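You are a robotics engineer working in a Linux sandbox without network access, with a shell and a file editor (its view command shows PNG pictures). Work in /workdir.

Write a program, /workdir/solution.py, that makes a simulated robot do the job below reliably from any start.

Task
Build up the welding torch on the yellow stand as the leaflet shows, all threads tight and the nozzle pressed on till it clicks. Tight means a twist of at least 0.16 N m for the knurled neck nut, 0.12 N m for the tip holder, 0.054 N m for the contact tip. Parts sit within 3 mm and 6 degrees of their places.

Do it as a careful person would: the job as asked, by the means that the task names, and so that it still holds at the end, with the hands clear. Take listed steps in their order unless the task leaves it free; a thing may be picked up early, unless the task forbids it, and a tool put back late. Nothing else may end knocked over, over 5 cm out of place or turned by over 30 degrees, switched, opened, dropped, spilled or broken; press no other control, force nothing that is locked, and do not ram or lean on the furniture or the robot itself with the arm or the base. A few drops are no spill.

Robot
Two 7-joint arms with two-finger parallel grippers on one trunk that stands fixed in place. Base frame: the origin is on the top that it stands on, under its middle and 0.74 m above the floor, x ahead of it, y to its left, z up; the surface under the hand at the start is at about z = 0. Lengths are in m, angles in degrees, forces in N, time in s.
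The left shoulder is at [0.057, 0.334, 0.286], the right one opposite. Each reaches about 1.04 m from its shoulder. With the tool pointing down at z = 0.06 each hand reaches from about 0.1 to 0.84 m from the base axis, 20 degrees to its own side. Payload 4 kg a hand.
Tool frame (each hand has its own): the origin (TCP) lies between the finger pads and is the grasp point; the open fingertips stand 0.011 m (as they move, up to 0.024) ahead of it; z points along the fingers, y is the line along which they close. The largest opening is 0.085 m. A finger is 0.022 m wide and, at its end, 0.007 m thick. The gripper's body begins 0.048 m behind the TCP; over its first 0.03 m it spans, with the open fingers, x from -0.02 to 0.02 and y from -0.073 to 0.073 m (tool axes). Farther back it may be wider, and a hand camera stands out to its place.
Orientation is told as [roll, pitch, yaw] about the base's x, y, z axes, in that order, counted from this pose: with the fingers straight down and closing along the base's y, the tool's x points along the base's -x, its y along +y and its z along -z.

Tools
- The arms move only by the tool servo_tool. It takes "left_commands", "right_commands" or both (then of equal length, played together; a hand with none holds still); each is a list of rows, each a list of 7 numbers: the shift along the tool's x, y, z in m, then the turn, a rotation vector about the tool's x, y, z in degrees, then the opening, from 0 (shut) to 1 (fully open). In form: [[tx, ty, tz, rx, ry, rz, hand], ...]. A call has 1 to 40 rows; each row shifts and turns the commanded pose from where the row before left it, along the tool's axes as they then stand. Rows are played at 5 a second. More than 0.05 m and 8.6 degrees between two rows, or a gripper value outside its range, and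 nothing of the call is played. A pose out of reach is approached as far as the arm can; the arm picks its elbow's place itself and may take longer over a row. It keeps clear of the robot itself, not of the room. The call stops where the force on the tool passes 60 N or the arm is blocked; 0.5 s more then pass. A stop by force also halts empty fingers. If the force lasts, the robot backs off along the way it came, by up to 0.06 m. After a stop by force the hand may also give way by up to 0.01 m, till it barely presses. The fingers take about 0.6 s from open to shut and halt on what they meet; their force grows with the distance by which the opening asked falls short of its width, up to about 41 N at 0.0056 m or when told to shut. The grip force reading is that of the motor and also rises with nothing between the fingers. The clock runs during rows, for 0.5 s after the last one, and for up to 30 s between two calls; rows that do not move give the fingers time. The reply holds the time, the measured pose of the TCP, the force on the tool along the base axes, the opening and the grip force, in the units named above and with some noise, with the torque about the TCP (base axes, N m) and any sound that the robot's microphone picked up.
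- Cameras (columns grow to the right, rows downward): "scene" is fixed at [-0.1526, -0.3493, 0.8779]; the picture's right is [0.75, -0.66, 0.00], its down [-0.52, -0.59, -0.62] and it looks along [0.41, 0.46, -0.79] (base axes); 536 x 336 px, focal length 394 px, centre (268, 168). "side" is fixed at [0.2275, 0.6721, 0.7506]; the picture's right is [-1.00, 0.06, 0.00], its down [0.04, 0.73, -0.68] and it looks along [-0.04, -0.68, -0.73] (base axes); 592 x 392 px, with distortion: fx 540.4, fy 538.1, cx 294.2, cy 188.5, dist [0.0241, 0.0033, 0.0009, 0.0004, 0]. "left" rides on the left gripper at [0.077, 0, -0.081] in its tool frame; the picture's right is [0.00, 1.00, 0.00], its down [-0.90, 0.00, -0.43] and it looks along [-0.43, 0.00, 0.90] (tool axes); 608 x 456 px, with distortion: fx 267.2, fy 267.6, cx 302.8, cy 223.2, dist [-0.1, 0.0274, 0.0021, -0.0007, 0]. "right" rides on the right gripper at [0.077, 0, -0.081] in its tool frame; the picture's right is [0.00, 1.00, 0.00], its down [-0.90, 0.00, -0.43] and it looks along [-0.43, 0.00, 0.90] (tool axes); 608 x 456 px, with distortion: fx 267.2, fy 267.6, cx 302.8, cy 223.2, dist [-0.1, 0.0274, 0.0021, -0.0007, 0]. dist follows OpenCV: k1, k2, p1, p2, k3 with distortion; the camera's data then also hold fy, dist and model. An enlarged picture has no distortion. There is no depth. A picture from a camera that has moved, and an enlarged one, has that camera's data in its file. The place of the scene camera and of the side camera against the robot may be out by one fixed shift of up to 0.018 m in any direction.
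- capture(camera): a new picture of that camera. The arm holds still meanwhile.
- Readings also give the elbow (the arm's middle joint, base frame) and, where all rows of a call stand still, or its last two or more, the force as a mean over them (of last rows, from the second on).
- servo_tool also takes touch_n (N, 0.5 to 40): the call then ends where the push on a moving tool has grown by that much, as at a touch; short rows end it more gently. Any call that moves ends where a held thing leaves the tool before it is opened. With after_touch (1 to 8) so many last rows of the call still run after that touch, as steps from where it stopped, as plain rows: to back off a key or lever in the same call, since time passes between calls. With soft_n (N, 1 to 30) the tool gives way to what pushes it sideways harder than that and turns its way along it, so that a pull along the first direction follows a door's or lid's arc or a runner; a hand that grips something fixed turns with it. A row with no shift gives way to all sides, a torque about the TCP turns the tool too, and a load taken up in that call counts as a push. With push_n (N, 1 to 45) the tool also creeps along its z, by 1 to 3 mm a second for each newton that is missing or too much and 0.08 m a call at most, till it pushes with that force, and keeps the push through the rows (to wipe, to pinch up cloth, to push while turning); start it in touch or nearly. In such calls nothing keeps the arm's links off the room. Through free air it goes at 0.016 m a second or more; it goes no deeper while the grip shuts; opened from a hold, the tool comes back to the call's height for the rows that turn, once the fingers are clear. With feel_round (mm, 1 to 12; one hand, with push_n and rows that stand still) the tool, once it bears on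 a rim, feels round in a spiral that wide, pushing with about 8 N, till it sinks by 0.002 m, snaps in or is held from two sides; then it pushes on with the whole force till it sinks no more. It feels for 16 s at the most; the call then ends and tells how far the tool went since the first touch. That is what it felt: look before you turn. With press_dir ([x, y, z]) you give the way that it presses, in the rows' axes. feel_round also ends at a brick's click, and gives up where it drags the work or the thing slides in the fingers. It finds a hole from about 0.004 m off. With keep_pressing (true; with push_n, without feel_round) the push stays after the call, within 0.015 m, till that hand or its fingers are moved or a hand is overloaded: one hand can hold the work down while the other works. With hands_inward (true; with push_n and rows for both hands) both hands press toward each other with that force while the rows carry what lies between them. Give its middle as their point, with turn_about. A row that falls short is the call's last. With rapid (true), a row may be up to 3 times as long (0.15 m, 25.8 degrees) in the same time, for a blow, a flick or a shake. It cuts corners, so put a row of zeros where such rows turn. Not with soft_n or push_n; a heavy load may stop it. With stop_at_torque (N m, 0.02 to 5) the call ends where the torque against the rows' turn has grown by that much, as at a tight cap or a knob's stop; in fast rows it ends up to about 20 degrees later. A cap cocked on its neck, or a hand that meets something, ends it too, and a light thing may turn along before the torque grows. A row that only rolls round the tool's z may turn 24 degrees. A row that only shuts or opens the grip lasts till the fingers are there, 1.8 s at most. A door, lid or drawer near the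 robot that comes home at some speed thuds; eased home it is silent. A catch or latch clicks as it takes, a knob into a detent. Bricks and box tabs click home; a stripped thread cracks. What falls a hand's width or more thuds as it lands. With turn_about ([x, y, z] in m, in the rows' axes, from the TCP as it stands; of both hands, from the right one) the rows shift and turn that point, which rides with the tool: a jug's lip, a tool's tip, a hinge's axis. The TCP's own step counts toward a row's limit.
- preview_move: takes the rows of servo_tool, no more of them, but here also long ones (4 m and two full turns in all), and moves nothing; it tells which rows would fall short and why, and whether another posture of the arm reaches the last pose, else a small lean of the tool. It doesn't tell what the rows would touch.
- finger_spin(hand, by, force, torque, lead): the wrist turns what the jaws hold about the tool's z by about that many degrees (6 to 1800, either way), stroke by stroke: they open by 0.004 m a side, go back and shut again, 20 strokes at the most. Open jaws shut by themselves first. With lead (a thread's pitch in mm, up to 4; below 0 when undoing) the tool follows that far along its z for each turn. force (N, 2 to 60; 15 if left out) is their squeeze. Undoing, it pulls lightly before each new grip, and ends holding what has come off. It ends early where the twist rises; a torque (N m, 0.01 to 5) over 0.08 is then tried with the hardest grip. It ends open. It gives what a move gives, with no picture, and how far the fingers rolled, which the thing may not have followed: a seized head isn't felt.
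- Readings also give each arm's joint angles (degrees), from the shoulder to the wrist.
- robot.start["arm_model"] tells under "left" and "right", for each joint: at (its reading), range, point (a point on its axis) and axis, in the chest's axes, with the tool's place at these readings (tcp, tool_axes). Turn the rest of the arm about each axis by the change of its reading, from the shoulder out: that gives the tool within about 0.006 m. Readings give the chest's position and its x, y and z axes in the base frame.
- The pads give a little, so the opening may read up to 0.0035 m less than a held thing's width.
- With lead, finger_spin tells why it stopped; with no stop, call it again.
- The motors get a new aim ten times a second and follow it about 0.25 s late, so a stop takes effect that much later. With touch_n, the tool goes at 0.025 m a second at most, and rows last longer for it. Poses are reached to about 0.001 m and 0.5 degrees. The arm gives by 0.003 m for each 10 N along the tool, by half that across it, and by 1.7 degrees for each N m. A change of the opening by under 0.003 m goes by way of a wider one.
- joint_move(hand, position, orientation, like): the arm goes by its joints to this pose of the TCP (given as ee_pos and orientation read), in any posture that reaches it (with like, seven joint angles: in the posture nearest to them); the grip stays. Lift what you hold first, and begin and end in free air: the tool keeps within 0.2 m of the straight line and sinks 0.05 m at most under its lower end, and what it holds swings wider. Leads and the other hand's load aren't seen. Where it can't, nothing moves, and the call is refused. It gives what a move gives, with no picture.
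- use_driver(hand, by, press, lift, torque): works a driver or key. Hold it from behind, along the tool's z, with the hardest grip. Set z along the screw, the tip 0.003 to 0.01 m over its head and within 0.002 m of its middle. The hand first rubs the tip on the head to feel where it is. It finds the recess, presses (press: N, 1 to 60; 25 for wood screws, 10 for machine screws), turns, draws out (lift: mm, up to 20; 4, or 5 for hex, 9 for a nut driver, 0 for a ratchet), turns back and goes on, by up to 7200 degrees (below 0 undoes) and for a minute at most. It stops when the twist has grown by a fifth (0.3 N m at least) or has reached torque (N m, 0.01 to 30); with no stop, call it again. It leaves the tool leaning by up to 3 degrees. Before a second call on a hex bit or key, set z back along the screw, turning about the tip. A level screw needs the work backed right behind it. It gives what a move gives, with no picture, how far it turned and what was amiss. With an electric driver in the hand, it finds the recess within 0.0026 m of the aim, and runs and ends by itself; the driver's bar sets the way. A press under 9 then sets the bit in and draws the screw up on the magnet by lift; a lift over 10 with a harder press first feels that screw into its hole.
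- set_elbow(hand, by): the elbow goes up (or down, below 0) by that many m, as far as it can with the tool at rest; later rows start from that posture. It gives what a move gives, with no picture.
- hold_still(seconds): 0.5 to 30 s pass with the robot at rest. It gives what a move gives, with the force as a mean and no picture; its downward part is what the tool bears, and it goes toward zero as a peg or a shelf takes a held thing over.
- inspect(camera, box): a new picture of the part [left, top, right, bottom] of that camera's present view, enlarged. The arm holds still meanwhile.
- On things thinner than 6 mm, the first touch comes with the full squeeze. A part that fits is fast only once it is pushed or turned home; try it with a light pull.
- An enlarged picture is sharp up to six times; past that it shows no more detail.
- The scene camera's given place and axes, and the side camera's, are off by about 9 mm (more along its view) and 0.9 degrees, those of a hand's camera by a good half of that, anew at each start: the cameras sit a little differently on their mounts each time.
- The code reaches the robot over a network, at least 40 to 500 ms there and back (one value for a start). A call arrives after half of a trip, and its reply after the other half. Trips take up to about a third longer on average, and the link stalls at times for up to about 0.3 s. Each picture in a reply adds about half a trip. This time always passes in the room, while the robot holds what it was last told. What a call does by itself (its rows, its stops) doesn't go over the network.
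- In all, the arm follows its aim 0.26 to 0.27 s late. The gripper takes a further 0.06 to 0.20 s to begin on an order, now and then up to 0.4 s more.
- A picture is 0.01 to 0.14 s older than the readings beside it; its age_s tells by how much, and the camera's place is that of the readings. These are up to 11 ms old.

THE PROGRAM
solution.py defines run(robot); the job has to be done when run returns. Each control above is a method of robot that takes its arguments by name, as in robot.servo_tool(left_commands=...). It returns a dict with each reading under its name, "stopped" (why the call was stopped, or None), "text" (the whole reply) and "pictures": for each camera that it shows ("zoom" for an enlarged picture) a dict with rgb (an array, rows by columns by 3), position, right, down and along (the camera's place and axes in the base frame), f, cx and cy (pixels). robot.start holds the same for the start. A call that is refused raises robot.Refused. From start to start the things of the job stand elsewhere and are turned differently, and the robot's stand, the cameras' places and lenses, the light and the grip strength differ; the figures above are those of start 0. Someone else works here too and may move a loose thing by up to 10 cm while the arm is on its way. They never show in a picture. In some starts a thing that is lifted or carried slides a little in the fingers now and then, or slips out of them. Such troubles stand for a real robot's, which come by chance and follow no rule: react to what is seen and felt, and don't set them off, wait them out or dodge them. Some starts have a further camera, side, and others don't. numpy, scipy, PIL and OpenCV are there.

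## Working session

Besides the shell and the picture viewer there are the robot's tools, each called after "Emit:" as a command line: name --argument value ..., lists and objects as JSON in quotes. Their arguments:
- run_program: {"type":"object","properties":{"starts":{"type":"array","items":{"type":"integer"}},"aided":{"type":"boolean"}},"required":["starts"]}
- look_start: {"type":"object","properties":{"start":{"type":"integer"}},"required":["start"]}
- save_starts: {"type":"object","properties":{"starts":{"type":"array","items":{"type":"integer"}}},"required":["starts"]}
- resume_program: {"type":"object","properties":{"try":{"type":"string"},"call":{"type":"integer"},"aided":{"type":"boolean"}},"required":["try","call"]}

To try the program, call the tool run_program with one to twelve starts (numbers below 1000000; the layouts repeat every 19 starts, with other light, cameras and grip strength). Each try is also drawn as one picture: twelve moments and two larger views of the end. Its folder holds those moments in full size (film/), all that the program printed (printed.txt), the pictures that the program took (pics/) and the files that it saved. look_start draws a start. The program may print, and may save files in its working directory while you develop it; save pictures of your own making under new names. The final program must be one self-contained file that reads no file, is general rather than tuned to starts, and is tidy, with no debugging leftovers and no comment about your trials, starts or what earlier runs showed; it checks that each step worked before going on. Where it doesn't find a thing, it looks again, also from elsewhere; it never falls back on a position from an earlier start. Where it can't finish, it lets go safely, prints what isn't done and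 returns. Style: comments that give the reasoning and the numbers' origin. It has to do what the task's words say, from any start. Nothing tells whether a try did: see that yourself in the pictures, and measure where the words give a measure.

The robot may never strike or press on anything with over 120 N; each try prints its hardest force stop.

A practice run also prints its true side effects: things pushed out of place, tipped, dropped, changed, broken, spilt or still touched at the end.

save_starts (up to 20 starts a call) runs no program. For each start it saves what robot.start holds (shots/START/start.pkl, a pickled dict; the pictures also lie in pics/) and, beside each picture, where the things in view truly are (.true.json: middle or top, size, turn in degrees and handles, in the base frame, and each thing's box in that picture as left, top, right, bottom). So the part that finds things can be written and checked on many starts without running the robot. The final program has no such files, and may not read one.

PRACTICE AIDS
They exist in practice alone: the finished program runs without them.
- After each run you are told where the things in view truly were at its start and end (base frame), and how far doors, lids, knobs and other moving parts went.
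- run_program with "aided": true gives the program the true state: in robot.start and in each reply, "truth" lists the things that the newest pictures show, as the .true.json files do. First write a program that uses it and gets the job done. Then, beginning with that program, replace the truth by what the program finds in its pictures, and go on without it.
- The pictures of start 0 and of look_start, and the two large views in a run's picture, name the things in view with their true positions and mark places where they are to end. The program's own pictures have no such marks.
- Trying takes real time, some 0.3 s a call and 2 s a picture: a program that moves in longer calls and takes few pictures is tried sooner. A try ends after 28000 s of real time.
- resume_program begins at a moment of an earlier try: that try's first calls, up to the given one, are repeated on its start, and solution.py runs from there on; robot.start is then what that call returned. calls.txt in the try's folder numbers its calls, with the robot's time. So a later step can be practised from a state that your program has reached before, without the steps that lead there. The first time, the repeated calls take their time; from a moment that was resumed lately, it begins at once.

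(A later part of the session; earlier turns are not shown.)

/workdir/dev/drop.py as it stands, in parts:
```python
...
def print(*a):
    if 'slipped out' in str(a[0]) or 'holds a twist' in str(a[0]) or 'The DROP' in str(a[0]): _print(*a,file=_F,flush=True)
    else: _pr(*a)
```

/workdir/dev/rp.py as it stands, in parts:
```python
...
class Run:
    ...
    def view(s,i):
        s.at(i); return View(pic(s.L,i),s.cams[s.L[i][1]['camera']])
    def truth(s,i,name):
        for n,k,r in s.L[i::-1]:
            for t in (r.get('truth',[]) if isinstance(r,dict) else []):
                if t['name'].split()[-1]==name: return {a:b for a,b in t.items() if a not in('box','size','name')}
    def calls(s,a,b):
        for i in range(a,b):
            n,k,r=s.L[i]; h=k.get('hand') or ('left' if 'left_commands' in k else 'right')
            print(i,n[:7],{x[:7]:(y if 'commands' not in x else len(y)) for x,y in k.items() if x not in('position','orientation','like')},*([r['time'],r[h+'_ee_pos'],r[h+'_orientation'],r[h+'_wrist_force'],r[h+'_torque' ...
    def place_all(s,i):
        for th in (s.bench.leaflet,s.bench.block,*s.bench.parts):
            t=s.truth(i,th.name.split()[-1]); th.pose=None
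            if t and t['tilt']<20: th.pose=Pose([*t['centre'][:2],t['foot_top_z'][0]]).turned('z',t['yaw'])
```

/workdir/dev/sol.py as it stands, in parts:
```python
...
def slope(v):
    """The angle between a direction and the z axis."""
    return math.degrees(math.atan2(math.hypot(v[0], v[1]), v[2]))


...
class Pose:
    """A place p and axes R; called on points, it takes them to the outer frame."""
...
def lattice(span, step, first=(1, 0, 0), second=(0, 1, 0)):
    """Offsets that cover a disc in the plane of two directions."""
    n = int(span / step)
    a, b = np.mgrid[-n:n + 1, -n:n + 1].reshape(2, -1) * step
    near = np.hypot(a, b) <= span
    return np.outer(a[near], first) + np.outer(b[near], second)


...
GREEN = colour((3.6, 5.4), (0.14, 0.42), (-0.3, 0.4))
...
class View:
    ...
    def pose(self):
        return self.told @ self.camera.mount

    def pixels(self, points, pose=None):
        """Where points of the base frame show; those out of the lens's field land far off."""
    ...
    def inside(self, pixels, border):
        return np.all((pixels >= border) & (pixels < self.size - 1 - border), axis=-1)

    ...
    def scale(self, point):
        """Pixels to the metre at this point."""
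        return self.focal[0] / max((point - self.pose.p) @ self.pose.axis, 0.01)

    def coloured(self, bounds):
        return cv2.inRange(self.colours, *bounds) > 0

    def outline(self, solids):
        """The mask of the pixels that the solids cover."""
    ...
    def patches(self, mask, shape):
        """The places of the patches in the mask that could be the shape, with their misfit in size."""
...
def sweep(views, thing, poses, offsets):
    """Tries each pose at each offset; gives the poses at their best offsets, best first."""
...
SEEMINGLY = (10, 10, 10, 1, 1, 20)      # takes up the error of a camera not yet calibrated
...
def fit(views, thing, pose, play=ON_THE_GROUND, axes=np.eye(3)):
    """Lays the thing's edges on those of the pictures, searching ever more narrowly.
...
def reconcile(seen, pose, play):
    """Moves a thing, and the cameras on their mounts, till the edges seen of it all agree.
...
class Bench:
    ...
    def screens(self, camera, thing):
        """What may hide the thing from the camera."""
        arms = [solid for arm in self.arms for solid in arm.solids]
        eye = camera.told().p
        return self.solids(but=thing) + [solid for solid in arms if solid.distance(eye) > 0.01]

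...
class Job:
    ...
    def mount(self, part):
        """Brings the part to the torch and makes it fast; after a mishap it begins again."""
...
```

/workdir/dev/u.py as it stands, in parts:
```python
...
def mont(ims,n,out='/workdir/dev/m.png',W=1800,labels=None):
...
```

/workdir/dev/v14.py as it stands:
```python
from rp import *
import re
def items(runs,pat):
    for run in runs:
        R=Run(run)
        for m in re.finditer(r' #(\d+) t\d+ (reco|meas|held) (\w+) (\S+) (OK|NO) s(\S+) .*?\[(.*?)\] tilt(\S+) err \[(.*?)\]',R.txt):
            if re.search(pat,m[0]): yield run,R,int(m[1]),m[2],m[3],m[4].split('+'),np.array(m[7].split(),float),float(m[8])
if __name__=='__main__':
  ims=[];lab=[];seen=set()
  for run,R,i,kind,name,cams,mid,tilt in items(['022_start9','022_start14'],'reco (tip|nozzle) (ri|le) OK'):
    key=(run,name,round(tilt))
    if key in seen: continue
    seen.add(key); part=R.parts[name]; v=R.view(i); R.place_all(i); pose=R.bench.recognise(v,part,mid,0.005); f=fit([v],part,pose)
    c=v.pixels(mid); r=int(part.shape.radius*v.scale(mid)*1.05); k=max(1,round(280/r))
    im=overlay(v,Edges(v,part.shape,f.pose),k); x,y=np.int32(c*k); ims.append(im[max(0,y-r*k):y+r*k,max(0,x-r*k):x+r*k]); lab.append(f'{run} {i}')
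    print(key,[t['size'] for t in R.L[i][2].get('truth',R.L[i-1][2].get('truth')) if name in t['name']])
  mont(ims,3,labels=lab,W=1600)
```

```bash
cd /workdir/dev; export OMP_NUM_THREADS=1 OPENBLAS_NUM_THREADS=1
python - <<'E' | cut -c1-190
from rp import *
R=Run('029_start56'); R.calls(96,100); R.calls(103,109); R.calls(333,338)
R=Run('029_start49'); R.calls(622,626)
E
cd ../runs; for r in 028_start* 029_start*; do grep "meas nozzle.*OK" $r/log.txt | head -1 | cut -c1-130; done
cd ../dev; python - <<'E'
from v14 import *
ims=[];lab=[]
for run,R,i,kind,name,cams,mid,tilt in items(['028_start1','028_start6','029_start52','029_start49'],r'(reco diffuser (ri|le)|meas diffuser \S+) OK'):
    for j in range(i-len(cams)+1,i+1):
        v=R.view(j); c=v.pixels(mid); r=int(0.016*v.scale(mid)); x,y=np.int32(c)
        if r>45: ims.append(cv2.resize(v.rgb[max(0,y-r):y+r,max(0,x-r):x+r],(260,260),interpolation=cv2.INTER_CUBIC)); lab.append(f'{run[9:]} {j} T{R.truth(j,name)["tilt"]}')
mont(ims[:24],6,labels=lab[:24],W=1560)
E
```

```text
96 servo_t {'right_c': 27, 'touch_n': 2.5} 197.5 [0.5354, -0.1021, 0.151] [-0.3, 30.0, 120.0] [0.2, -0.3, -0.1] [0.05, 0.01, -0.02] 0.0381 None 
97 servo_t {'right_c': 27, 'touch_n': 2.5} 202.1 [0.5351, -0.1023, 0.1242] [-0.3, 30.0, 120.0] [0.7, -0.3, 0.9] [0.0, -0.03, -0.01] 0.0381 stopped in row 20 (right hand) 
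98 servo_t {'right_c': 10, 'push_n': 7, 'soft_n': 1, 'press_d': [-0.5, 0.004534477691305855, 0.8660135325224815]} 204.8 [0.5346, -0.1008, 0.12] [-0.4, 30.1, 120.0] [-1.0, 1.6, 4.7] [0.0, 0.0
99 servo_t {'right_c': 2} 206.4 [0.5346, -0.1008, 0.1199] [-0.4, 30.1, 120.0] [0.0, 0.6, -0.5] [0.0, 0.0, 0.04] 0.0467 None 
103 servo_t {'right_c': 39} 224.7 [0.5249, -0.1088, 0.2679] [-0.2, -20.0, -3.7] [-1.5, 0.0, 1.2] [-0.04, -0.03, 0.01] 0.0467 None 
104 servo_t {'right_c': 31, 'touch_n': 4} 231.5 [0.524, -0.1084, 0.1255] [-0.3, -19.9, -3.7] [-0.3, 0.4, -0.5] [-0.01, -0.03, 0.0] 0.0467 None 
105 servo_t {'right_c': 2} 232.5 [0.5252, -0.1091, 0.1223] [0.2, -20.1, -3.9] [-0.1, 0.1, -1.0] [-0.02, -0.03, 0.04] 0.0467 None 
106 servo_t {'right_c': 2} 234.5 [0.5242, -0.1088, 0.1259] [0.3, -20.1, -3.7] [-4.6, -2.1, 8.0] [0.0, 0.06, 0.02] 0.0331 None 
107 servo_t {'right_c': 2} 236.1 [0.5241, -0.1088, 0.1259] [0.2, -20.0, -3.6] [-0.1, 0.1, 0.4] [-0.01, -0.01, 0.0] 0.0473 None 
108 servo_t {'right_c': 10} 238.8 [0.526, -0.109, 0.2961] [0.2, -20.0, -3.6] [-0.9, 0.0, 0.5] [-0.03, 0.01, 0.0] 0.0473 None 
333 servo_t {'right_c': 17, 'touch_n': 3} 867.2 [0.5414, -0.1077, 0.2485] [0.0, 9.7, 149.9] [0.3, -0.3, -1.0] [-0.01, 0.0, 0.04] 0.0262 None 
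334 servo_t {'right_c': 5} 868.9 [0.5402, -0.1091, 0.2475] [0.0, 9.7, 150.3] [-0.3, 0.1, -1.7] [0.01, -0.01, 0.02] 0.0262 None 
335 servo_t {'right_c': 28, 'touch_n': 2.5} 874.2 [0.5417, -0.1091, 0.2153] [0.1, 9.7, 150.4] [-1.1, -0.4, -0.2] [-0.04, 0.05, 0.0] 0.0262 stopped in row 24 (right hand) 
336 servo_t {'right_c': 10, 'push_n': 11, 'soft_n': 1, 'press_d': [-0.16848937956500257, -0.0017203762249651325, 0.9857019677769974]} 876.8 [0.5417, -0.1092, 0.2152] [0.0, 9.5, 150.4] [0.0, 
337 servo_t {'right_c': 2} 878.5 [0.5416, -0.1095, 0.2151] [0.1, 9.5, 150.4] [0.4, 0.2, 0.3] [-0.01, 0.01, 0.0] 0.037 None 
622 servo_t {'left_co': 4} 1497.4 [0.5264, -0.1061, 0.2674] [0.0, -39.7, -15.0] [0.2, -0.3, -1.1] [0.03, 0.01, 0.03] 0.0259 None 
623 servo_t {'left_co': 28, 'touch_n': 2.5} 1503.4 [0.5265, -0.106, 0.2335] [0.2, -39.7, -14.7] [0.2, -0.3, 0.2] [-0.01, -0.02, -0.03] 0.0259 stopped in row 27 (left hand): 
624 servo_t {'left_co': 10, 'push_n': 11, 'soft_n': 1, 'press_d': [0.6387678175155977, -0.0026857056456969647, 0.7693948676015097]} 1506.0 [0.5263, -0.1067, 0.2324] [0.2, -40.5, -14.6] [0.7,
625 servo_t {'left_co': 2} 1507.7 [0.5263, -0.1068, 0.2323] [0.2, -40.5, -14.6] [0.6, -0.1, -0.9] [-0.03, 0.03, 0.0] 0.0356 None 
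 #335 t960 meas nozzle ri+sc OK s0.59 sh1.00 c0.65 alt0.00 [ 0.2399 -0.0896  0.2148] tilt0.3 err [-0.1  0.4  1.8] T0 0.6s
 #470 t1269 meas nozzle le+sc OK s0.84 sh1.00 c0.64 alt0.00 [ 0.4419 -0.11    0.2191] tilt1.5 err [-0.1  0.   0.1] T1 0.6s
 #385 t1120 meas nozzle ri+si OK s0.83 sh1.00 c0.78 alt0.00 [ 0.2404 -0.1401  0.2128] tilt0.3 err [ 0.4 -0.1 -0.2] T0 0.7s
 #352 t982 meas nozzle ri+si OK s0.81 sh1.00 c0.83 alt0.00 [ 0.2408 -0.14    0.2128] tilt1.2 err [ 0.8  0.  -0.2] T1 0.6s
 #324 t912 meas nozzle ri+si OK s0.85 sh1.00 c0.76 alt0.00 [ 0.2396 -0.1402  0.2123] tilt0.8 err [ 0.6 -0.2 -0.7] T1 0.6s
 #463 t1124 meas nozzle ri+le OK s0.81 sh1.00 c0.64 alt0.00 [ 0.5394 -0.109   0.2135] tilt0.4 err [-0.6  1.   0.5] T1 0.6s
 #628 t1510 meas nozzle le+sc OK s0.87 sh1.00 c0.85 alt0.00 [ 0.5413 -0.1097  0.2187] tilt1.5 err [-0.7  0.3 -0.3] T1 0.6s
 #472 t1067 meas nozzle ri+le OK s0.90 sh1.00 c0.39 alt0.00 [ 0.4399 -0.1072  0.2197] tilt1.1 err [-0.1  0.8  0.7] T1 0.6s
 #462 t1089 meas nozzle le+sc OK s0.84 sh1.00 c0.97 alt0.00 [ 0.5401 -0.1095  0.2124] tilt1.7 err [ 0.1 -0.5 -0.6] T2 0.6s
 #713 t1669 meas nozzle le+sc OK s0.82 sh1.00 c0.74 alt0.00 [0.5594 0.1098 0.2131] tilt1.1 err [-0.6 -0.2  0.1] T1 0.7s
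 #340 t881 meas nozzle ri+le OK s0.82 sh1.00 c0.78 alt0.00 [ 0.5418 -0.1102  0.2194] tilt0.9 err [-0.2 -0.2  0.4] T1 0.6s
```

View /workdir/dev/m.png

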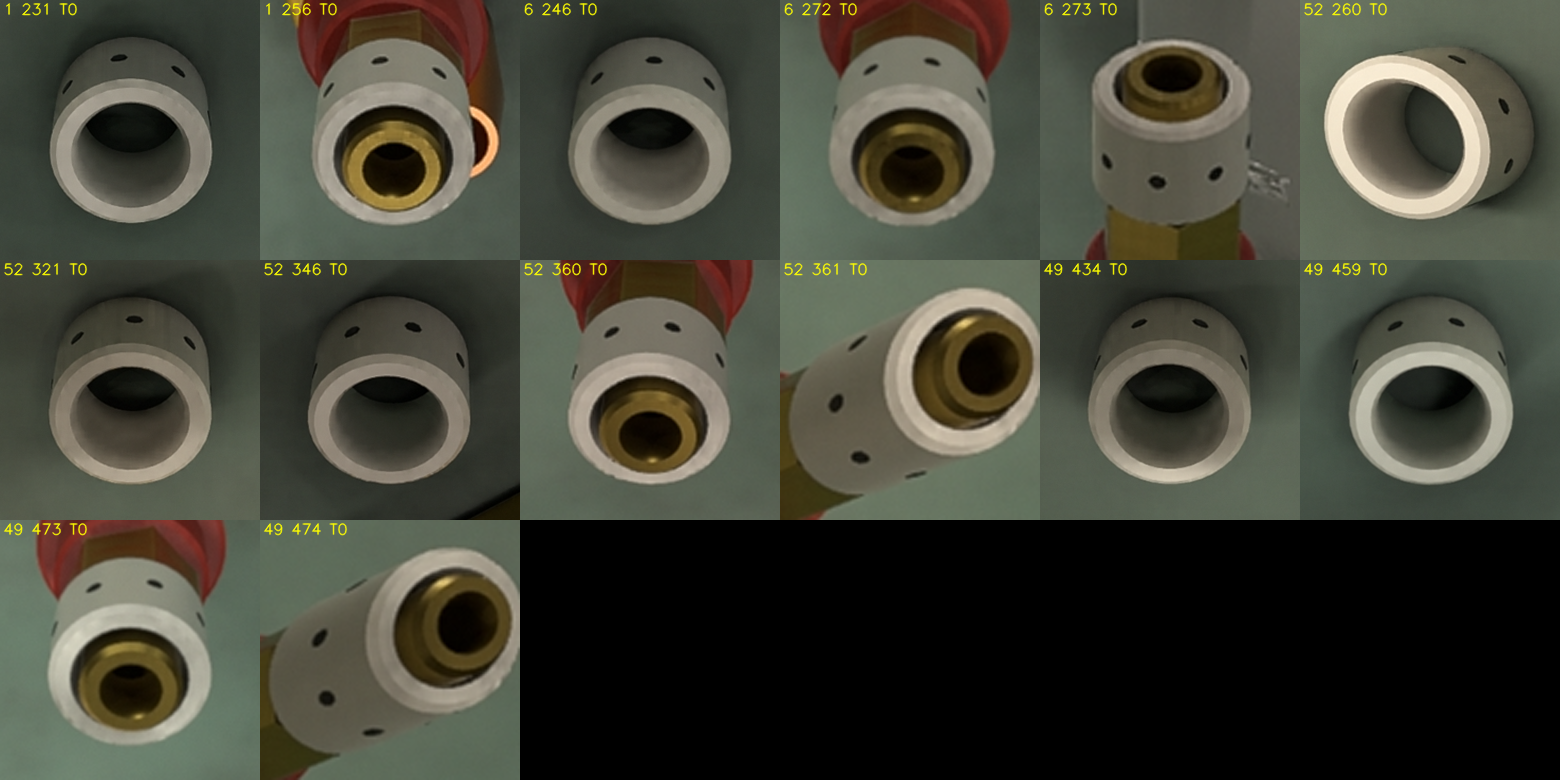

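```bash
cd /workdir/dev; export OMP_NUM_THREADS=1 OPENBLAS_NUM_THREADS=1
python - <<'E' | cut -c1-190
from rp import *
R=Run('029_start53'); B=R.bench; st=B.stand; cam=R.cams['scene']; cam.mount=Pose(); cam.calibrated=False
v=R.view(35); R.place_all(35); v.screens=[s for s in B.screens(cam,st) if v.outline([s]).any()]
g=sweep([v],st,[st.pose],lattice(0.06,st.grain))[0]
for k in range(4):
    f=fit([v],st,g,SEEMINGLY); g=f.pose; print((g.p-st.pose.p).round(4),slope(g.axis),f.support)
_ls=sol.least_squares
def ls(*a,**k):
    r=_ls(*a,**k); print(r.nfev,r.message,r.cost,r.x.round(1)); return r
sol.least_squares=ls
print(reconcile(f.seen,st.pose,np.zeros(6))[1],cam.mount.p)
for k in range(3):
    f=fit([v],st,st.pose,(5,5,5,2,2,2)); print(f.support,slope(f.pose.axis),reconcile(f.seen,st.pose,np.zeros(6))[1],cam.mount.p)
E
cd ../runs;  awk '/DROP torch/{f=1} f' 029_start41/log.txt | grep "reco neck" | head -26 | cut -c1-140
```

```text
[0.0277 0.001  0.0174] 1.9037903685144477 0.592154184387493
[0.0206 0.0082 0.0256] 0.6429627617165304 0.6341798342020003
[0.0214 0.0073 0.0246] 0.6498288842762173 0.6304719320038042
[0.0214 0.0073 0.0246] 0.6577002247854821 0.6292365818369424
14 `ftol` termination condition is satisfied. 907.7896006639818 [ 0.   0.   0.   0.   0.   0.   0.9  7.7  1.8  0.3  1.2 -0.5]
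0.0001898774278361705 [0.0036 0.0308 0.0074]
14 `ftol` termination condition is satisfied. 903.8319541730407 [ 0.   0.   0.   0.   0.   0.   2.2  8.   2.1  0.4  0.8 -0.6]
0.6365735663221979 0.13709099588044862 0.0002153494460235963 [0.0088 0.032  0.0083]
14 `ftol` termination condition is satisfied. 921.6016407466096 [ 0.   0.   0.   0.   0.   0.   2.4  7.9  2.2  0.4  0.7 -0.6]
0.6389510151072161 0.05557610244952146 0.0002162406712359533 [0.0095 0.0317 0.0087]
14 `ftol` termination condition is satisfied. 957.2643365979454 [ 0.   0.   0.   0.   0.   0.   2.2  7.9  2.2  0.4  0.8 -0.6]
0.6419409362648293 0.04253777429471884 0.0002216075639359057 [0.009  0.0315 0.0089]
 #76 t181 reco neck ri NO s0.06 sh1.00 c0.00 alt0.00 [ 0.28   -0.4159  0.079 ] tilt0.0 err [ -29.  -130.9   24. ] T0 0.4s
 #77 t181 reco neck sc NO s0.15 sh1.00 c0.00 alt0.00 [ 0.2869 -0.4517  0.079 ] tilt0.0 err [ -22.1 -166.7   24. ] T0 0.5s
 #78 t181 reco neck le NO s0.18 sh0.31 c0.00 alt0.00 [-0.0973  0.1437  0.055 ] tilt0.0 err [-406.3  428.7   -0. ] T0 1.6s
 #79 t181 reco neck ri NO s0.12 sh0.67 c0.00 alt0.00 [-0.0964  0.2981  0.055 ] tilt0.0 err [-405.4  583.1    0. ] T0 1.7s
 #80 t181 reco neck ri NO s0.20 sh0.39 c0.00 alt0.00 [-0.0508 -0.0994  0.055 ] tilt0.0 err [-359.8  185.6    0. ] T0 1.7s
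 #81 t181 reco neck le NO s0.34 sh0.53 c0.57 alt0.38 [ 0.1999 -0.129   0.0646] tilt0.0 err [-109.1  156.     9.6] T0 3.5s
 #82 t181 reco neck ri NO s0.40 sh1.00 c0.80 alt0.45 [ 0.2123 -0.1807  0.0559] tilt144.0 err [-96.7 104.3   0.9] T0 3.5s
 #83 t181 reco neck ri NO s0.48 sh0.36 c0.01 alt0.00 [ 0.3616 -0.4058  0.0096] tilt92.0 err [  52.6 -120.8  -45.4] T0 2.4s
 #87 t214 reco neck le NO s0.19 sh1.00 c0.00 alt0.00 [ 0.3091 -0.432   0.079 ] tilt0.0 err [   0.1 -147.    24. ] T0 0.4s
 #88 t214 reco neck le NO s0.12 sh0.94 c0.00 alt0.00 [-0.0974 -0.4401  0.055 ] tilt0.0 err [-406.4 -155.1    0. ] T0 1.6s
 #89 t214 reco neck le NO s0.17 sh0.26 c0.29 alt0.00 [0.748  0.1246 0.0097] tilt92.0 err [439.  409.6 -45.3] T0 1.3s
 #90 t214 reco neck le NO s0.55 sh0.51 c0.67 alt0.38 [ 0.2022 -0.1446  0.0193] tilt92.0 err [-106.8  140.4  -35.7] T0 2.8s
 #91 t214 reco neck le NO s0.27 sh0.98 c0.00 alt0.00 [ 0.271  -0.5066  0.055 ] tilt0.0 err [ -38.  -221.6    0. ] T0 2.1s
 #96 t239 reco neck ri NO s0.12 sh0.78 c0.00 alt0.00 [ 0.2946 -0.4518  0.079 ] tilt0.0 err [ -14.4 -166.8   24. ] T0 0.4s
 #97 t239 reco neck ri NO s0.14 sh0.57 c0.00 alt0.00 [-0.0975  0.1441  0.055 ] tilt0.0 err [-406.5  429.1    0. ] T0 1.6s
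 #98 t239 reco neck ri NO s0.28 sh0.18 c0.00 alt0.00 [-0.0252 -0.1425  0.055 ] tilt0.0 err [-334.2  142.5    0. ] T0 1.6s
 #99 t239 reco neck ri NO s0.55 sh0.66 c0.24 alt0.40 [ 0.1597 -0.1468  0.0193] tilt92.0 err [-149.3  138.2  -35.7] T0 2.8s
 #100 t239 reco neck ri NO s0.32 sh1.00 c0.09 alt0.04 [ 0.3786 -0.4138  0.0351] tilt126.0 err [  69.6 -128.8  -19.9] T0 3.6s
 #106 t271 reco neck le NO s0.06 sh1.00 c0.00 alt0.00 [ 0.2853 -0.4513  0.079 ] tilt0.0 err [ -23.7 -166.3   24. ] T0 0.5s
 #107 t271 reco neck le OK s0.68 sh1.00 c0.25 alt0.50 [ 0.3113 -0.2861  0.055 ] tilt0.0 err [ 2.3 -1.1  0. ] T0 1.4s
 #110 t292 reco neck le OK s0.73 sh1.00 c0.35 alt0.22 [ 0.3094 -0.2846  0.055 ] tilt0.0 err [0.4 0.4 0. ] T0 0.3s
 #352 t807 reco neck le NO s0.21 sh1.00 c0.30 alt0.18 [0.4483 0.1455 0.055 ] tilt0.0 err [-34.7 -29.5  45. ] T92 0.2s
 #354 t811 reco neck le NO s0.25 sh1.00 c0.40 alt0.18 [0.4621 0.136  0.055 ] tilt0.0 err [-20.9 -39.   45. ] T92 0.2s
 #356 t811 reco neck le OK s0.79 sh1.00 c0.20 alt0.37 [0.4848 0.1741 0.0097] tilt92.0 err [ 1.8 -0.9 -0.3] T92 1.4s
 #358 t822 reco neck le NO s0.73 sh1.00 c0.31 alt0.25 [0.4812 0.1783 0.0098] tilt92.0 err [-1.8  3.3 -0.2] T92 0.3s
 #360 t829 reco neck le OK s0.55 sh1.00 c0.22 alt0.00 [0.4838 0.1743 0.0097] tilt92.0 err [ 0.8 -0.7 -0.3] T92 0.3s
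```

```bash
cd /workdir/dev; export OMP_NUM_THREADS=1 OPENBLAS_NUM_THREADS=1
cat > v28.py <<'E'
"""whole pictures with the colour mask round the true place: RUN name i j"""
from rp import *
import sys
ims=[];lab=[]
for a in sys.argv[1:]:
    run,name,i0,i1=a.split(','); R=Run(run); B=R.bench; part=R.parts[name]
    for i in range(int(i0),int(i1)):
        if R.L[i][0]!='capture': continue
        v=R.view(i); R.place_all(i); t=R.truth(i,name); part.pose=None; c=v.pixels(np.array(t['centre']))
        if not v.inside(c,0): continue
        known=cv2.dilate(np.uint8(v.outline(B.screens(v.camera,part))),np.ones((5,5)))>0
        im=v.rgb.copy(); im[~v.coloured(GREEN)]=(0,0,160); im[v.coloured(part.colour)]=(255,0,0); im[known]//=3
        x,y=np.int32(c); s=np.s_[max(0,y-40):y+40,max(0,x-40):x+40]
        ims.append(cv2.resize(np.hstack([v.rgb[s],im[s]]),None,fx=3,fy=3,interpolation=cv2.INTER_NEAREST)); lab.append(f'{run[9:]} {i} {v.camera.name}')
        for m in (v.coloured(part.colour),~v.coloured(GREEN)):
            print(i,[(round(f,1),int(norm((p-t['centre'])[:2])*1e3)) for f,p in v.patches(m&~known,part.shape) if norm((p-t['centre'])[:2])<0.1],end=' ')
        print()
mont(ims,3,labels=lab,W=1440)
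E
python v28.py 029_start41,neck,69,106 028_start9,neck,89,126
```

```text
72 [] 72 [(np.float64(3.7), 46)] 
73 [] 73 [(np.float64(3.4), 13), (np.float64(3.1), 5)] 
74 [] 74 [(np.float64(3.0), 45)] 
86 [] 86 [(np.float64(3.4), 10), (np.float64(3.0), 5)] 
95 [] 95 [(np.float64(3.6), 12), (np.float64(2.9), 6)] 
105 [(np.float64(3.3), 41)] 105 [(np.float64(2.8), 38), (np.float64(3.7), 33)] 
91 [] 91 [(np.float64(2.9), 31), (np.float64(3.9), 36)] 
92 [] 92 [(np.float64(3.1), 16)] 
93 [] 93 [(np.float64(3.1), 56), (np.float64(3.5), 64)] 
94 [] 94 [(np.float64(4.0), 74)] 
109 [] 109 [(np.float64(2.8), 7), (np.float64(3.4), 10)] 
117 [] 117 [(np.float64(2.7), 2)] 
125 [(np.float64(3.4), 50)] 125 [(np.float64(2.8), 45), (np.float64(2.5), 2), (np.float64(3.7), 39)] 
```

View /workdir/dev/m.png

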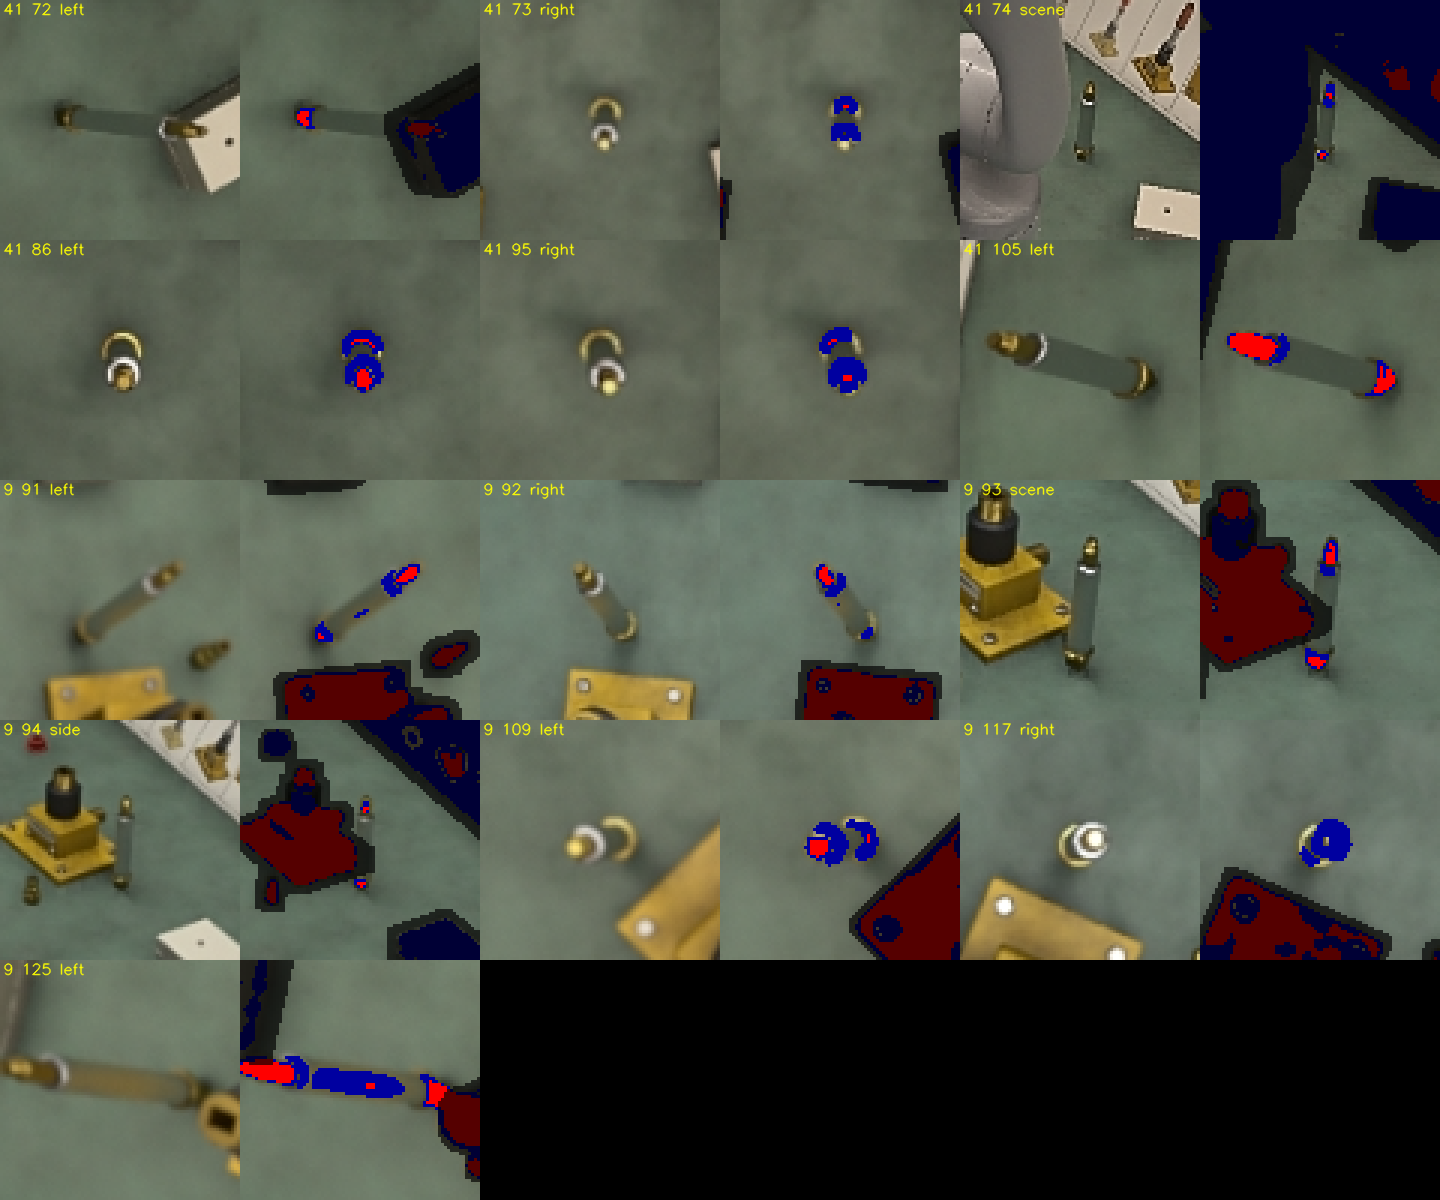

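```bash
cd /workdir/runs; for s in 55 49; do awk '/DROP torch/{f=1} /neck is on/{exit} f' 029_start$s/log.txt | grep -v "reco.* NO \|meas.* NO " | grep -v "reco [^n]"| awk '/TOUCH/{n++; if(n>2) next} !/TOUCH/{n=0} {print}' | cut -c1-150; done; cd ../dev; python - <<'E'
from rp import *
R=Run('029_start55'); last=None
for i,(n,k,r) in enumerate(R.L[:420]):
    if isinstance(r,dict) and (r.get('stopped') or 'push_n' in k):
        t=R.truth(i,'neck'); print(i,'P' if 'push_n' in k else 't',np.round((np.array(t['centre'])-(0.56,0.11,0.152))*1e3),t['yaw'],t['tilt'],end=' | ')
E
```

```text
The DROP torch neck way [0.4765, 0.1868, 0.2305]
The torch neck: it slipped out of the fingers.
 #82 t153 reco neck ri OK s0.68 sh1.00 c0.22 alt0.44 [0.4545 0.208  0.055 ] tilt0.0 err [-1.5  7.  -0. ] T0 2.0s
PLAN torch neck left lean -10 [0.4553 0.2073 0.07  ] q [-20.  38. 102.   6.  49.  21.]
 #86 t183 reco neck le OK s0.55 sh1.00 c0.31 alt0.28 [0.4562 0.2012 0.055 ] tilt0.0 err [0.2 0.2 0. ] T0 0.3s
PLAN torch neck left lean -10 [0.457  0.2005 0.07  ] q [-21.  39. 101.   5.  50.  18.]
 #91 t197 reco neck le OK s0.57 sh1.00 c0.30 alt0.27 [0.4561 0.2016 0.055 ] tilt0.0 err [0.1 0.6 0. ] T0 0.7s
 #98 t219 held neck le+ri OK s0.66 sh0.90 c0.11 alt0.00 [0.5599 0.1135 0.214 ] tilt1.3 err [-2.1  3.5  4. ] T0 2.2s
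 #101 t228 held neck le+ri OK s0.60 sh0.97 c0.16 alt0.00 [0.5577 0.1126 0.2058] tilt0.6 err [-0.3 -0.4  0.8] T2 2.1s
 #104 t233 held neck le+ri OK s0.55 sh0.98 c0.15 alt0.00 [0.5601 0.1093 0.2091] tilt0.1 err [ 0.1 -0.7  0.1] T1 2.0s
   #108 t247 servo l [0.5591, 0.1104, 0.1674] F [-0.4, 0.0, 0.8] T [0.03, 0.01, 0.03] w 0.0169 row 6: TOUCH
   #111 t252 servo l [0.5591, 0.1115, 0.1674] F [1.0, 0.8, 1.4] T [0.0, 0.02, -0.02] w 0.0169 row 3: TOUCH
 #173 t372 held neck le+sc OK s0.68 sh1.00 c0.14 alt0.00 [0.5597 0.1098 0.2083] tilt0.1 err [-0.3 -0.2  0.3] T1 2.1s
 #176 t379 held neck le+ri OK s0.58 sh0.98 c0.14 alt0.00 [0.5598 0.1094 0.2099] tilt0.5 err [-0.2 -0.6 -0.1] T0 2.3s
 #179 t384 held neck le+ri OK s0.56 sh0.98 c0.15 alt0.00 [0.5601 0.1093 0.2095] tilt0.5 err [ 0.1 -0.7  1.5] T1 2.2s
   #183 t397 servo l [0.5609, 0.1098, 0.1673] F [0.0, -0.2, 0.5] T [0.02, -0.04, 0.0] w 0.0169 row 6: TOUCH
   #186 t403 servo l [0.56, 0.1104, 0.1675] F [0.8, 0.1, 1.2] T [0.02, -0.01, 0.0] w 0.0169 row 3: TOUCH
The torch neck: it catches on its way down.
 #339 t705 held neck le+sc OK s0.52 sh0.98 c0.13 alt0.00 [ 0.3096 -0.0685  0.1918] tilt0.0 err [-1.4 -0.5  1.8] T3 1.8s
   #342 t718 servo l [0.3104, -0.0711, 0.0705] F [-0.5, -0.2, 0.9] T [0.03, 0.05, 0.0] w 0.0169 row 8: TOUCH
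PLAN torch neck left lean -10 [ 0.3091 -0.0717  0.072 ] q [-65.  38. 101.  15.  41.  81.]
 #346 t735 reco neck le OK s0.60 sh1.00 c0.23 alt0.22 [ 0.308  -0.0722  0.055 ] tilt0.0 err [-1.  -0.2  0. ] T0 0.2s
PLAN torch neck left lean -10 [ 0.3069 -0.0725  0.07  ] q [-65.  39. 101.  15.  40.  83.]
 #348 t749 reco neck le OK s0.59 sh1.00 c0.23 alt0.22 [ 0.3078 -0.072   0.055 ] tilt0.0 err [-1.2 -0.   0. ] T0 0.2s
 #355 t766 held neck le+sc OK s0.63 sh0.97 c0.13 alt0.00 [0.5589 0.1075 0.21  ] tilt0.2 err [-1.1 -0.5 -0. ] T0 1.8s
 #358 t774 held neck le+ri OK s0.57 sh0.97 c0.15 alt0.00 [0.5594 0.1121 0.209 ] tilt0.3 err [ 0.4  0.1 -0. ] T0 1.9s
 #361 t778 held neck le+ri OK s0.53 sh0.94 c0.13 alt0.00 [0.56   0.1101 0.2098] tilt0.2 err [0.  0.1 0.8] T0 2.0s
   #365 t791 servo l [0.5639, 0.111, 0.1668] F [-1.0, 0.0, -0.1] T [-0.03, 0.01, 0.02] w 0.0167 row 5: TOUCH
   #368 t797 servo l [0.561, 0.1113, 0.167] F [0.8, -1.4, 0.2] T [-0.06, -0.04, 0.01] w 0.0167 row 3: TOUCH
 #430 t915 held neck le+ri OK s0.53 sh0.97 c0.09 alt0.00 [0.561  0.1107 0.2099] tilt0.8 err [1.  1.7 2.9] T0 1.9s
 #433 t921 held neck le+ri OK s0.55 sh0.94 c0.14 alt0.00 [0.5562 0.1117 0.2063] tilt1.9 err [-1.8  0.7 -0.7] T1 2.0s
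 #436 t927 held neck le+ri OK s0.52 sh0.96 c0.09 alt0.00 [0.564  0.1155 0.2122] tilt4.2 err [3.  3.5 2.2] T3 1.9s
   #440 t940 servo l [0.5595, 0.1107, 0.1662] F [0.6, -1.1, -1.0] T [0.02, 0.01, -0.03] w 0.0167 row 6: TOUCH
 #445 t948 meas neck le+ri OK s0.56 sh0.98 c0.36 alt0.00 [0.5609 0.1085 0.1405] tilt0.3 err [ 0.9 -1.5  2.5] T0 1.3s
The DROP torch neck way [0.7496, -0.0404, 0.2052]
The torch neck: it slipped out of the fingers.
 #79 t148 reco neck le OK s0.55 sh0.71 c0.15 alt0.48 [ 0.8104 -0.0999  0.0097] tilt92.0 err [ 6.4 57.1 -0.3] T92 1.6s
PLAN torch neck NONE
 #82 t175 reco nut ri OK s0.66 sh1.00 c0.49 alt0.33 [ 0.7433 -0.1157  0.0095] tilt0.0 err [-0.7 -0.7 -0.5] T0 0.3s
 #87 t175 reco neck ri OK s0.76 sh1.00 c0.18 alt0.30 [ 0.8043 -0.1576  0.0097] tilt92.0 err [ 0.3 -0.6 -0.3] T92 1.8s
PLAN torch neck right lean -120 [ 0.7929 -0.1465  0.0335] q [ 24.  71.  40. -30.  62. -98.]
 #89 t191 reco nut ri OK s0.73 sh0.59 c0.43 alt0.42 [ 0.7425 -0.114   0.0095] tilt0.0 err [-1.5  1.  -0.5] T0 0.3s
 #90 t191 reco neck ri OK s0.71 sh0.97 c0.30 alt0.04 [ 0.8029 -0.1553  0.0097] tilt92.0 err [-1.1  1.7 -0.3] T92 0.5s
 #97 t208 held neck ri+le OK s0.58 sh1.00 c0.61 alt0.00 [ 0.519  -0.2817  0.1487] tilt91.8 err [0.  0.3 3.7] T95 2.2s
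   #100 t220 servo r [0.534, -0.2701, 0.0338] F [-0.2, -0.5, 1.0] T [0.0, 0.03, -0.02] w 0.0168 row 7: TOUCH
PLAN torch neck right lean 50 [ 0.5147 -0.2951  0.0333] q [-24.  49. 119.  82.  44.  40.]
 #104 t233 reco neck ri OK s0.60 sh0.72 c0.19 alt0.08 [ 0.5156 -0.2816  0.0097] tilt92.0 err [-1.4 -1.6 -0.3] T92 0.4s
 #111 t253 held neck ri+sc OK s0.62 sh1.00 c0.49 alt0.00 [ 0.5362 -0.1104  0.2086] tilt0.3 err [ 0.2 -0.4 -1.4] T1 2.2s
 #116 t268 held neck ri+le OK s0.65 sh1.00 c0.49 alt0.00 [ 0.5395 -0.1088  0.2186] tilt0.4 err [0.5 0.2 0.6] T1 1.9s
   #117 t273 set_e r [0.5251, -0.1274, 0.2335] F [-0.8, -0.7, -1.1] T [-0.01, 0.0, 0.03] w 0.0169 right hand out of reach, approached as far as the ar
 #121 t284 held neck ri+sc OK s0.57 sh1.00 c0.38 alt0.00 [ 0.5391 -0.1085  0.2083] tilt0.3 err [-0.9  0.5 -0.7] T3 2.0s
   #122 t288 set_e r [0.5182, -0.0987, 0.224] F [-0.6, 0.3, -1.6] T [-0.02, 0.01, -0.01] w 0.0169 right hand out of reach, approached as far as the ar
   #127 t306 servo r [0.5317, -0.1302, 0.1691] F [-0.4, 0.3, -0.1] T [0.01, -0.01, -0.02] w 0.0169 row 5: TOUCH
   #130 t311 servo r [0.528, -0.1311, 0.169] F [0.4, -0.2, 1.1] T [0.01, 0.01, 0.0] w 0.0169 row 3: TOUCH
 #192 t425 held neck ri+le OK s0.69 sh1.00 c0.30 alt0.00 [ 0.539  -0.111   0.2106] tilt12.0 err [-0.  -0.   1.6] T12 2.1s
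 #196 t438 held neck ri+sc OK s0.73 sh1.00 c0.33 alt0.00 [ 0.5394 -0.1104  0.2143] tilt0.9 err [ 0.4 -0.4  0.3] T1 2.1s
The torch neck: it has slid too far in the fingers.
   #198 t445 set_e r [0.5204, -0.0993, 0.301] F [0.4, -1.0, -1.0] T [0.02, 0.01, 0.0] w 0.0169 right hand out of reach, approached as far as the arm c
   #200 t455 servo r [0.4736, -0.2754, 0.1742] F [0.1, 0.3, -0.7] T [-0.04, -0.02, -0.02] w 0.0 row 19: the held thing left the tool
The torch neck: it slipped out of the fingers.
 #220 t475 reco neck ri OK s0.69 sh1.00 c0.22 alt0.29 [ 0.467  -0.1713  0.0097] tilt92.0 err [ 1.  -0.3 -0.3] T92 1.4s
PLAN torch neck right lean -80 [ 0.4683 -0.1885  0.0293] q [ 27.  42. 105. -18.  39. 127.]
 #222 t487 reco neck ri OK s0.59 sh1.00 c0.28 alt0.24 [ 0.4675 -0.1705  0.0097] tilt92.0 err [ 1.5  0.5 -0.3] T92 0.5s
PLAN torch neck left lean -70 [ 0.4685 -0.1841  0.03  ] q [-45.  54.  81. -27.  32.  62.]
 #226 t502 reco neck le OK s0.66 sh1.00 c0.26 alt0.24 [ 0.4679 -0.1704  0.0097] tilt92.0 err [ 1.9  0.6 -0.3] T92 0.9s
   #230 t516 servo l [0.4707, -0.183, 0.1636] F [-0.1, 1.8, -0.1] T [-0.05, 0.0, -0.01] w 0.0 row 9: the held thing left the tool
The torch neck: it slipped out of the fingers.
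 #250 t535 reco neck ri OK s0.68 sh1.00 c0.23 alt0.33 [ 0.4658 -0.172   0.0097] tilt92.0 err [-0.2  0.  -0.3] T92 1.5s
PLAN torch neck right lean -70 [ 0.4673 -0.1855  0.03  ] q [ 33.  46. 101. -27.  47. 138.]
 #252 t547 reco neck ri OK s0.67 sh1.00 c0.28 alt0.26 [ 0.4663 -0.1717  0.0097] tilt92.0 err [ 0.3  0.3 -0.3] T92 0.4s
 #259 t568 held neck ri+le OK s0.62 sh1.00 c0.22 alt0.00 [ 0.5388 -0.1089  0.2093] tilt0.2 err [-0.2  0.1  0.3] T0 2.1s
   #263 t577 servo r [0.5291, -0.1252, 0.1347] F [-0.6, -0.2, -1.6] T [0.0, 0.03, 0.0] w 0.0169 row 7: TOUCH
 #268 t584 meas neck ri+le OK s0.68 sh0.74 c0.24 alt0.00 [ 0.5399 -0.1105  0.1373] tilt0.7 err [-0.1 -0.5 -0.7] T0 0.9s
108 t [0. 1. 0.] 97.0 1 | 109 P [0. 1. 0.] 97.0 1 | 111 t [0. 2. 0.] 93.0 1 | 112 P [0. 2. 0.] 93.0 1 | 114 t [0. 1. 0.] 101.0 1 | 115 P [1. 1. 0.] 101.0 1 | 117 t [1. 1. 0.] 97.0 1 | 118 P [1. 0. 0.] 97.0 1 | 120 t [0. 1. 0.] 97.0 1 | 121 P [0. 1. 0.] 97.0 1 | 123 t [-1.  0.  0.] 97.0 1 | 124 P [-1.  0.  0.] 97.0 1 | 126 t [-1.  0.  0.] 97.0 1 | 127 P [-1. -1.  0.] 97.0 1 | 129 t [2. 2. 0.] 97.0 1 | 130 P [2. 2. 0.] 97.0 1 | 132 t [-2.  1.  0.] 97.0 1 | 133 P [-1.  1.  0.] 97.0 1 | 135 t [-1.  1.  0.] 93.0 1 | 136 P [0. 2. 0.] 92.0 1 | 138 t [-1.  3.  0.] 101.0 1 | 139 P [-1.  2.  0.] 101.0 1 | 141 t [ 1. -1.  0.] 93.0 1 | 142 P [1. 0. 0.] 93.0 1 | 144 t [1. 0. 0.] 101.0 1 | 145 P [2. 0. 0.] 101.0 1 | 147 t [1. 0. 0.] 93.0 1 | 148 P [ 0. -1.  0.] 93.0 1 | 150 t [0. 0. 0.] 101.0 1 | 151 P [ 0. -1.  0.] 101.0 1 | 153 t [-2.  1.  0.] 93.0 1 | 154 P [-2.  1.  0.] 93.0 1 | 156 t [-2.  0.  0.] 101.0 1 | 157 P [-2.  0.  0.] 101.0 1 | 159 t [1. 1. 0.] 93.0 1 | 160 P [1. 1. 0.] 93.0 1 | 162 t [2. 1. 0.] 101.0 1 | 163 P [2. 1. 0.] 101.0 1 | 165 t [-2.  2.  0.] 93.0 1 | 166 P [-2.  2.  0.] 93.0 1 | 168 t [-2.  1.  0.]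 101.0 1 | 169 P [-2.  1.  0.] 101.0 1 | 183 t [2. 1. 0.] 98.0 1 | 184 P [2. 0. 0.] 98.0 1 | 186 t [1. 1. 0.] 94.0 1 | 187 P [0. 1. 0.] 94.0 1 | 189 t [1. 1. 0.] 102.0 1 | 190 P [1. 0. 0.] 102.0 1 | 192 t [1. 0. 0.] 98.0 1 | 193 P [1. 0. 0.] 98.0 1 | 195 t [0. 2. 0.] 98.0 1 | 196 P [0. 2. 0.] 98.0 1 | 198 t [1. 1. 0.] 98.0 1 | 199 P [1. 0. 0.] 98.0 0 | 201 t [-2. -1.  0.] 98.0 1 | 202 P [-2.  0.  0.] 99.0 1 | 204 t [0. 1. 0.] 98.0 1 | 205 P [1. 1. 0.] 98.0 1 | 207 t [-2.  1.  0.] 98.0 1 | 208 P [-2.  1.  0.] 98.0 0 | 210 t [0. 2. 0.] 94.0 1 | 211 P [0. 2. 0.] 94.0 1 | 213 t [1. 2. 0.] 102.0 1 | 214 P [1. 1. 0.] 102.0 1 | 216 t [0. 1. 0.] 94.0 1 | 217 P [1. 0. 0.] 94.0 0 | 219 t [2. 1. 0.] 102.0 1 | 220 P [2. 0. 0.] 102.0 1 | 222 t [ 0. -1.  0.] 94.0 1 | 223 P [ 0. -1.  0.] 94.0 1 | 225 t [ 0. -1.  0.] 102.0 0 | 226 P [ 0. -1.  0.] 102.0 0 | 228 t [-1. -1.  0.] 94.0 1 | 229 P [-1.  0.  0.] 94.0 1 | 231 t [-2. -1.  0.] 102.0 1 | 232 P [-1. -2.  0.] 102.0 0 | 234 t [1. 0. 0.] 94.0 1 | 235 P [ 1. -1.  0.] 94.0 1 | 237 t [1. 1. 0.] 102.0 1 | 238 P [1. 1. 0.] 102.0 1 | 240 t [-1.  2.  0.] 94.0 1 | 241 P [-1.  2.  0.] 94.0 1 | 243 t [-2.  1.  0.] 102.0 1 | 244 P [-1.  1.  0.] 102.0 1 | 246 t [-1.  1.  0.] 90.0 1 | 247 P [-1.  1.  0.] 90.0 1 | 249 t [ 1. -1.  0.] 106.0 1 | 250 P [0. 0. 0.] 106.0 1 | 252 t [0. 3. 0.] 90.0 1 | 253 P [0. 2. 0.] 90.0 1 | 255 t [-1.  3.  0.] 106.0 1 | 256 P [1. 2. 0.] 106.0 1 | 258 t [2. 1. 0.] 90.0 1 | 259 P [2. 1. 0.] 90.0 1 | 261 t [0. 2. 0.] 106.0 1 | 262 P [1. 2. 0.] 106.0 1 | 264 t [2. 0. 0.] 90.0 1 | 265 P [ 2. -1.  0.] 90.0 1 | 267 t [1. 0. 0.] 106.0 1 | 268 P [1. 0. 0.] 106.0 1 | 270 t [-1. -1.  0.] 90.0 0 | 271 P [-1.  0.  0.] 90.0 1 | 273 t [-1.  0.  0.] 106.0 1 | 274 P [ 0. -1.  0.] 106.0 1 | 276 t [-1. -1.  0.] 90.0 1 | 277 P [-1.  0.  0.]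 90.0 1 | 279 t [-2.  1.  0.] 106.0 1 | 280 P [-1.  1.  0.] 106.0 1 | 282 t [-1.  2.  0.] 90.0 1 | 283 P [-1.  2.  0.] 90.0 0 | 285 t [-2.  1.  0.] 106.0 1 | 286 P [-1.  2.  0.] 106.0 1 | 288 t [0. 3. 0.] 98.0 1 | 289 P [0. 3. 0.] 98.0 1 | 291 t [2. 3. 0.] 98.0 1 | 292 P [3. 2. 0.] 98.0 1 | 294 t [3. 1. 0.] 98.0 1 | 295 P [3. 1. 0.] 98.0 1 | 297 t [-1. -1.  0.] 98.0 1 | 298 P [ 0. -2.  0.] 98.0 1 | 300 t [-3. -1.  0.] 98.0 1 | 301 P [-2. -1.  0.] 98.0 1 | 303 t [-4.  3.  0.] 98.0 1 | 304 P [-4.  3.  0.] 98.0 0 | 306 t [ 2. -1.  0.] 98.0 1 | 307 P [ 2. -1.  0.] 98.0 1 | 309 t [ 2. -1.  0.] 98.0 1 | 310 P [ 2. -2.  0.] 98.0 0 | 312 t [-2. -2.  0.] 98.0 1 | 313 P [-2. -2.  0.] 98.0 1 | 315 t [-1.  0.  0.] 98.0 2 | 316 P [-1. -1.  0.] 98.0 1 | 318 t [0. 0. 0.] 94.0 2 | 319 P [0. 0. 0.] 94.0 2 | 321 t [-1.  1.  0.] 102.0 3 | 322 P [-1.  0.  0.] 102.0 3 | 324 t [2. 1. 0.] 94.0 3 | 325 P [1. 0. 0.] 94.0 2 | 327 t [1. 3. 0.] 102.0 3 | 328 P [1. 2. 0.] 102.0 3 | 330 t [3. 2. 0.] 94.0 3 | 331 P [3. 1. 0.] 94.0 3 | 333 t [2. 2. 0.] 102.0 3 | 334 P [2. 2. 0.] 102.0 3 | 342 t [-249. -181.  -97.] 65.0 3 | 365 t [ 3. -1.  0.] -83.0 0 | 366 P [ 3. -1.  0.] -83.0 1 | 368 t [ 0. -1.  0.] -87.0 0 | 369 P [ 0. -1.  0.] -87.0 0 | 371 t [0. 0. 0.] -79.0 0 | 372 P [0. 0. 0.] -79.0 0 | 374 t [ 1. -1.  0.] -83.0 0 | 375 P [ 0. -1.  0.] -83.0 0 | 377 t [0. 1. 0.] -83.0 0 | 378 P [-1.  2.  0.] -83.0 1 | 380 t [ 0. -1.  0.] -83.0 0 | 381 P [-1. -1.  0.] -83.0 0 | 383 t [-2. -1.  0.] -83.0 0 | 384 P [-2. -1.  0.] -83.0 0 | 386 t [0. 0. 0.] -83.0 0 | 387 P [0. 1. 0.] -83.0 0 | 389 t [-1.  0.  0.] -82.0 1 | 390 P [-1.  1.  0.] -83.0 1 | 392 t [-2.  1.  0.] -87.0 0 | 393 P [0. 1. 0.] -87.0 0 | 395 t [-1.  1.  0.] -79.0 0 | 396 P [0. 1. 0.] -79.0 0 | 398 t [ 1. -1.  0.] -87.0 0 | 399 P [ 1. -1.  0.] -87.0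 1 | 401 t [ 1. -1.  0.] -79.0 0 | 402 P [ 1. -1.  0.] -79.0 0 | 404 t [ 0. -1.  0.] -86.0 0 | 405 P [ 0. -1.  0.] -87.0 0 | 407 t [-2. -2.  0.] -79.0 0 | 408 P [-2. -2.  0.] -79.0 0 | 410 t [-2. -1.  0.] -87.0 0 | 411 P [-2. -1.  0.] -87.0 0 | 413 t [-2. -1.  0.] -79.0 0 | 414 P [-1. -1.  0.] -79.0 0 | 416 t [1. 0. 0.] -87.0 0 | 417 P [1. 0. 0.] -87.0 0 | 419 t [0. 2. 0.] -79.0 0 | 
```

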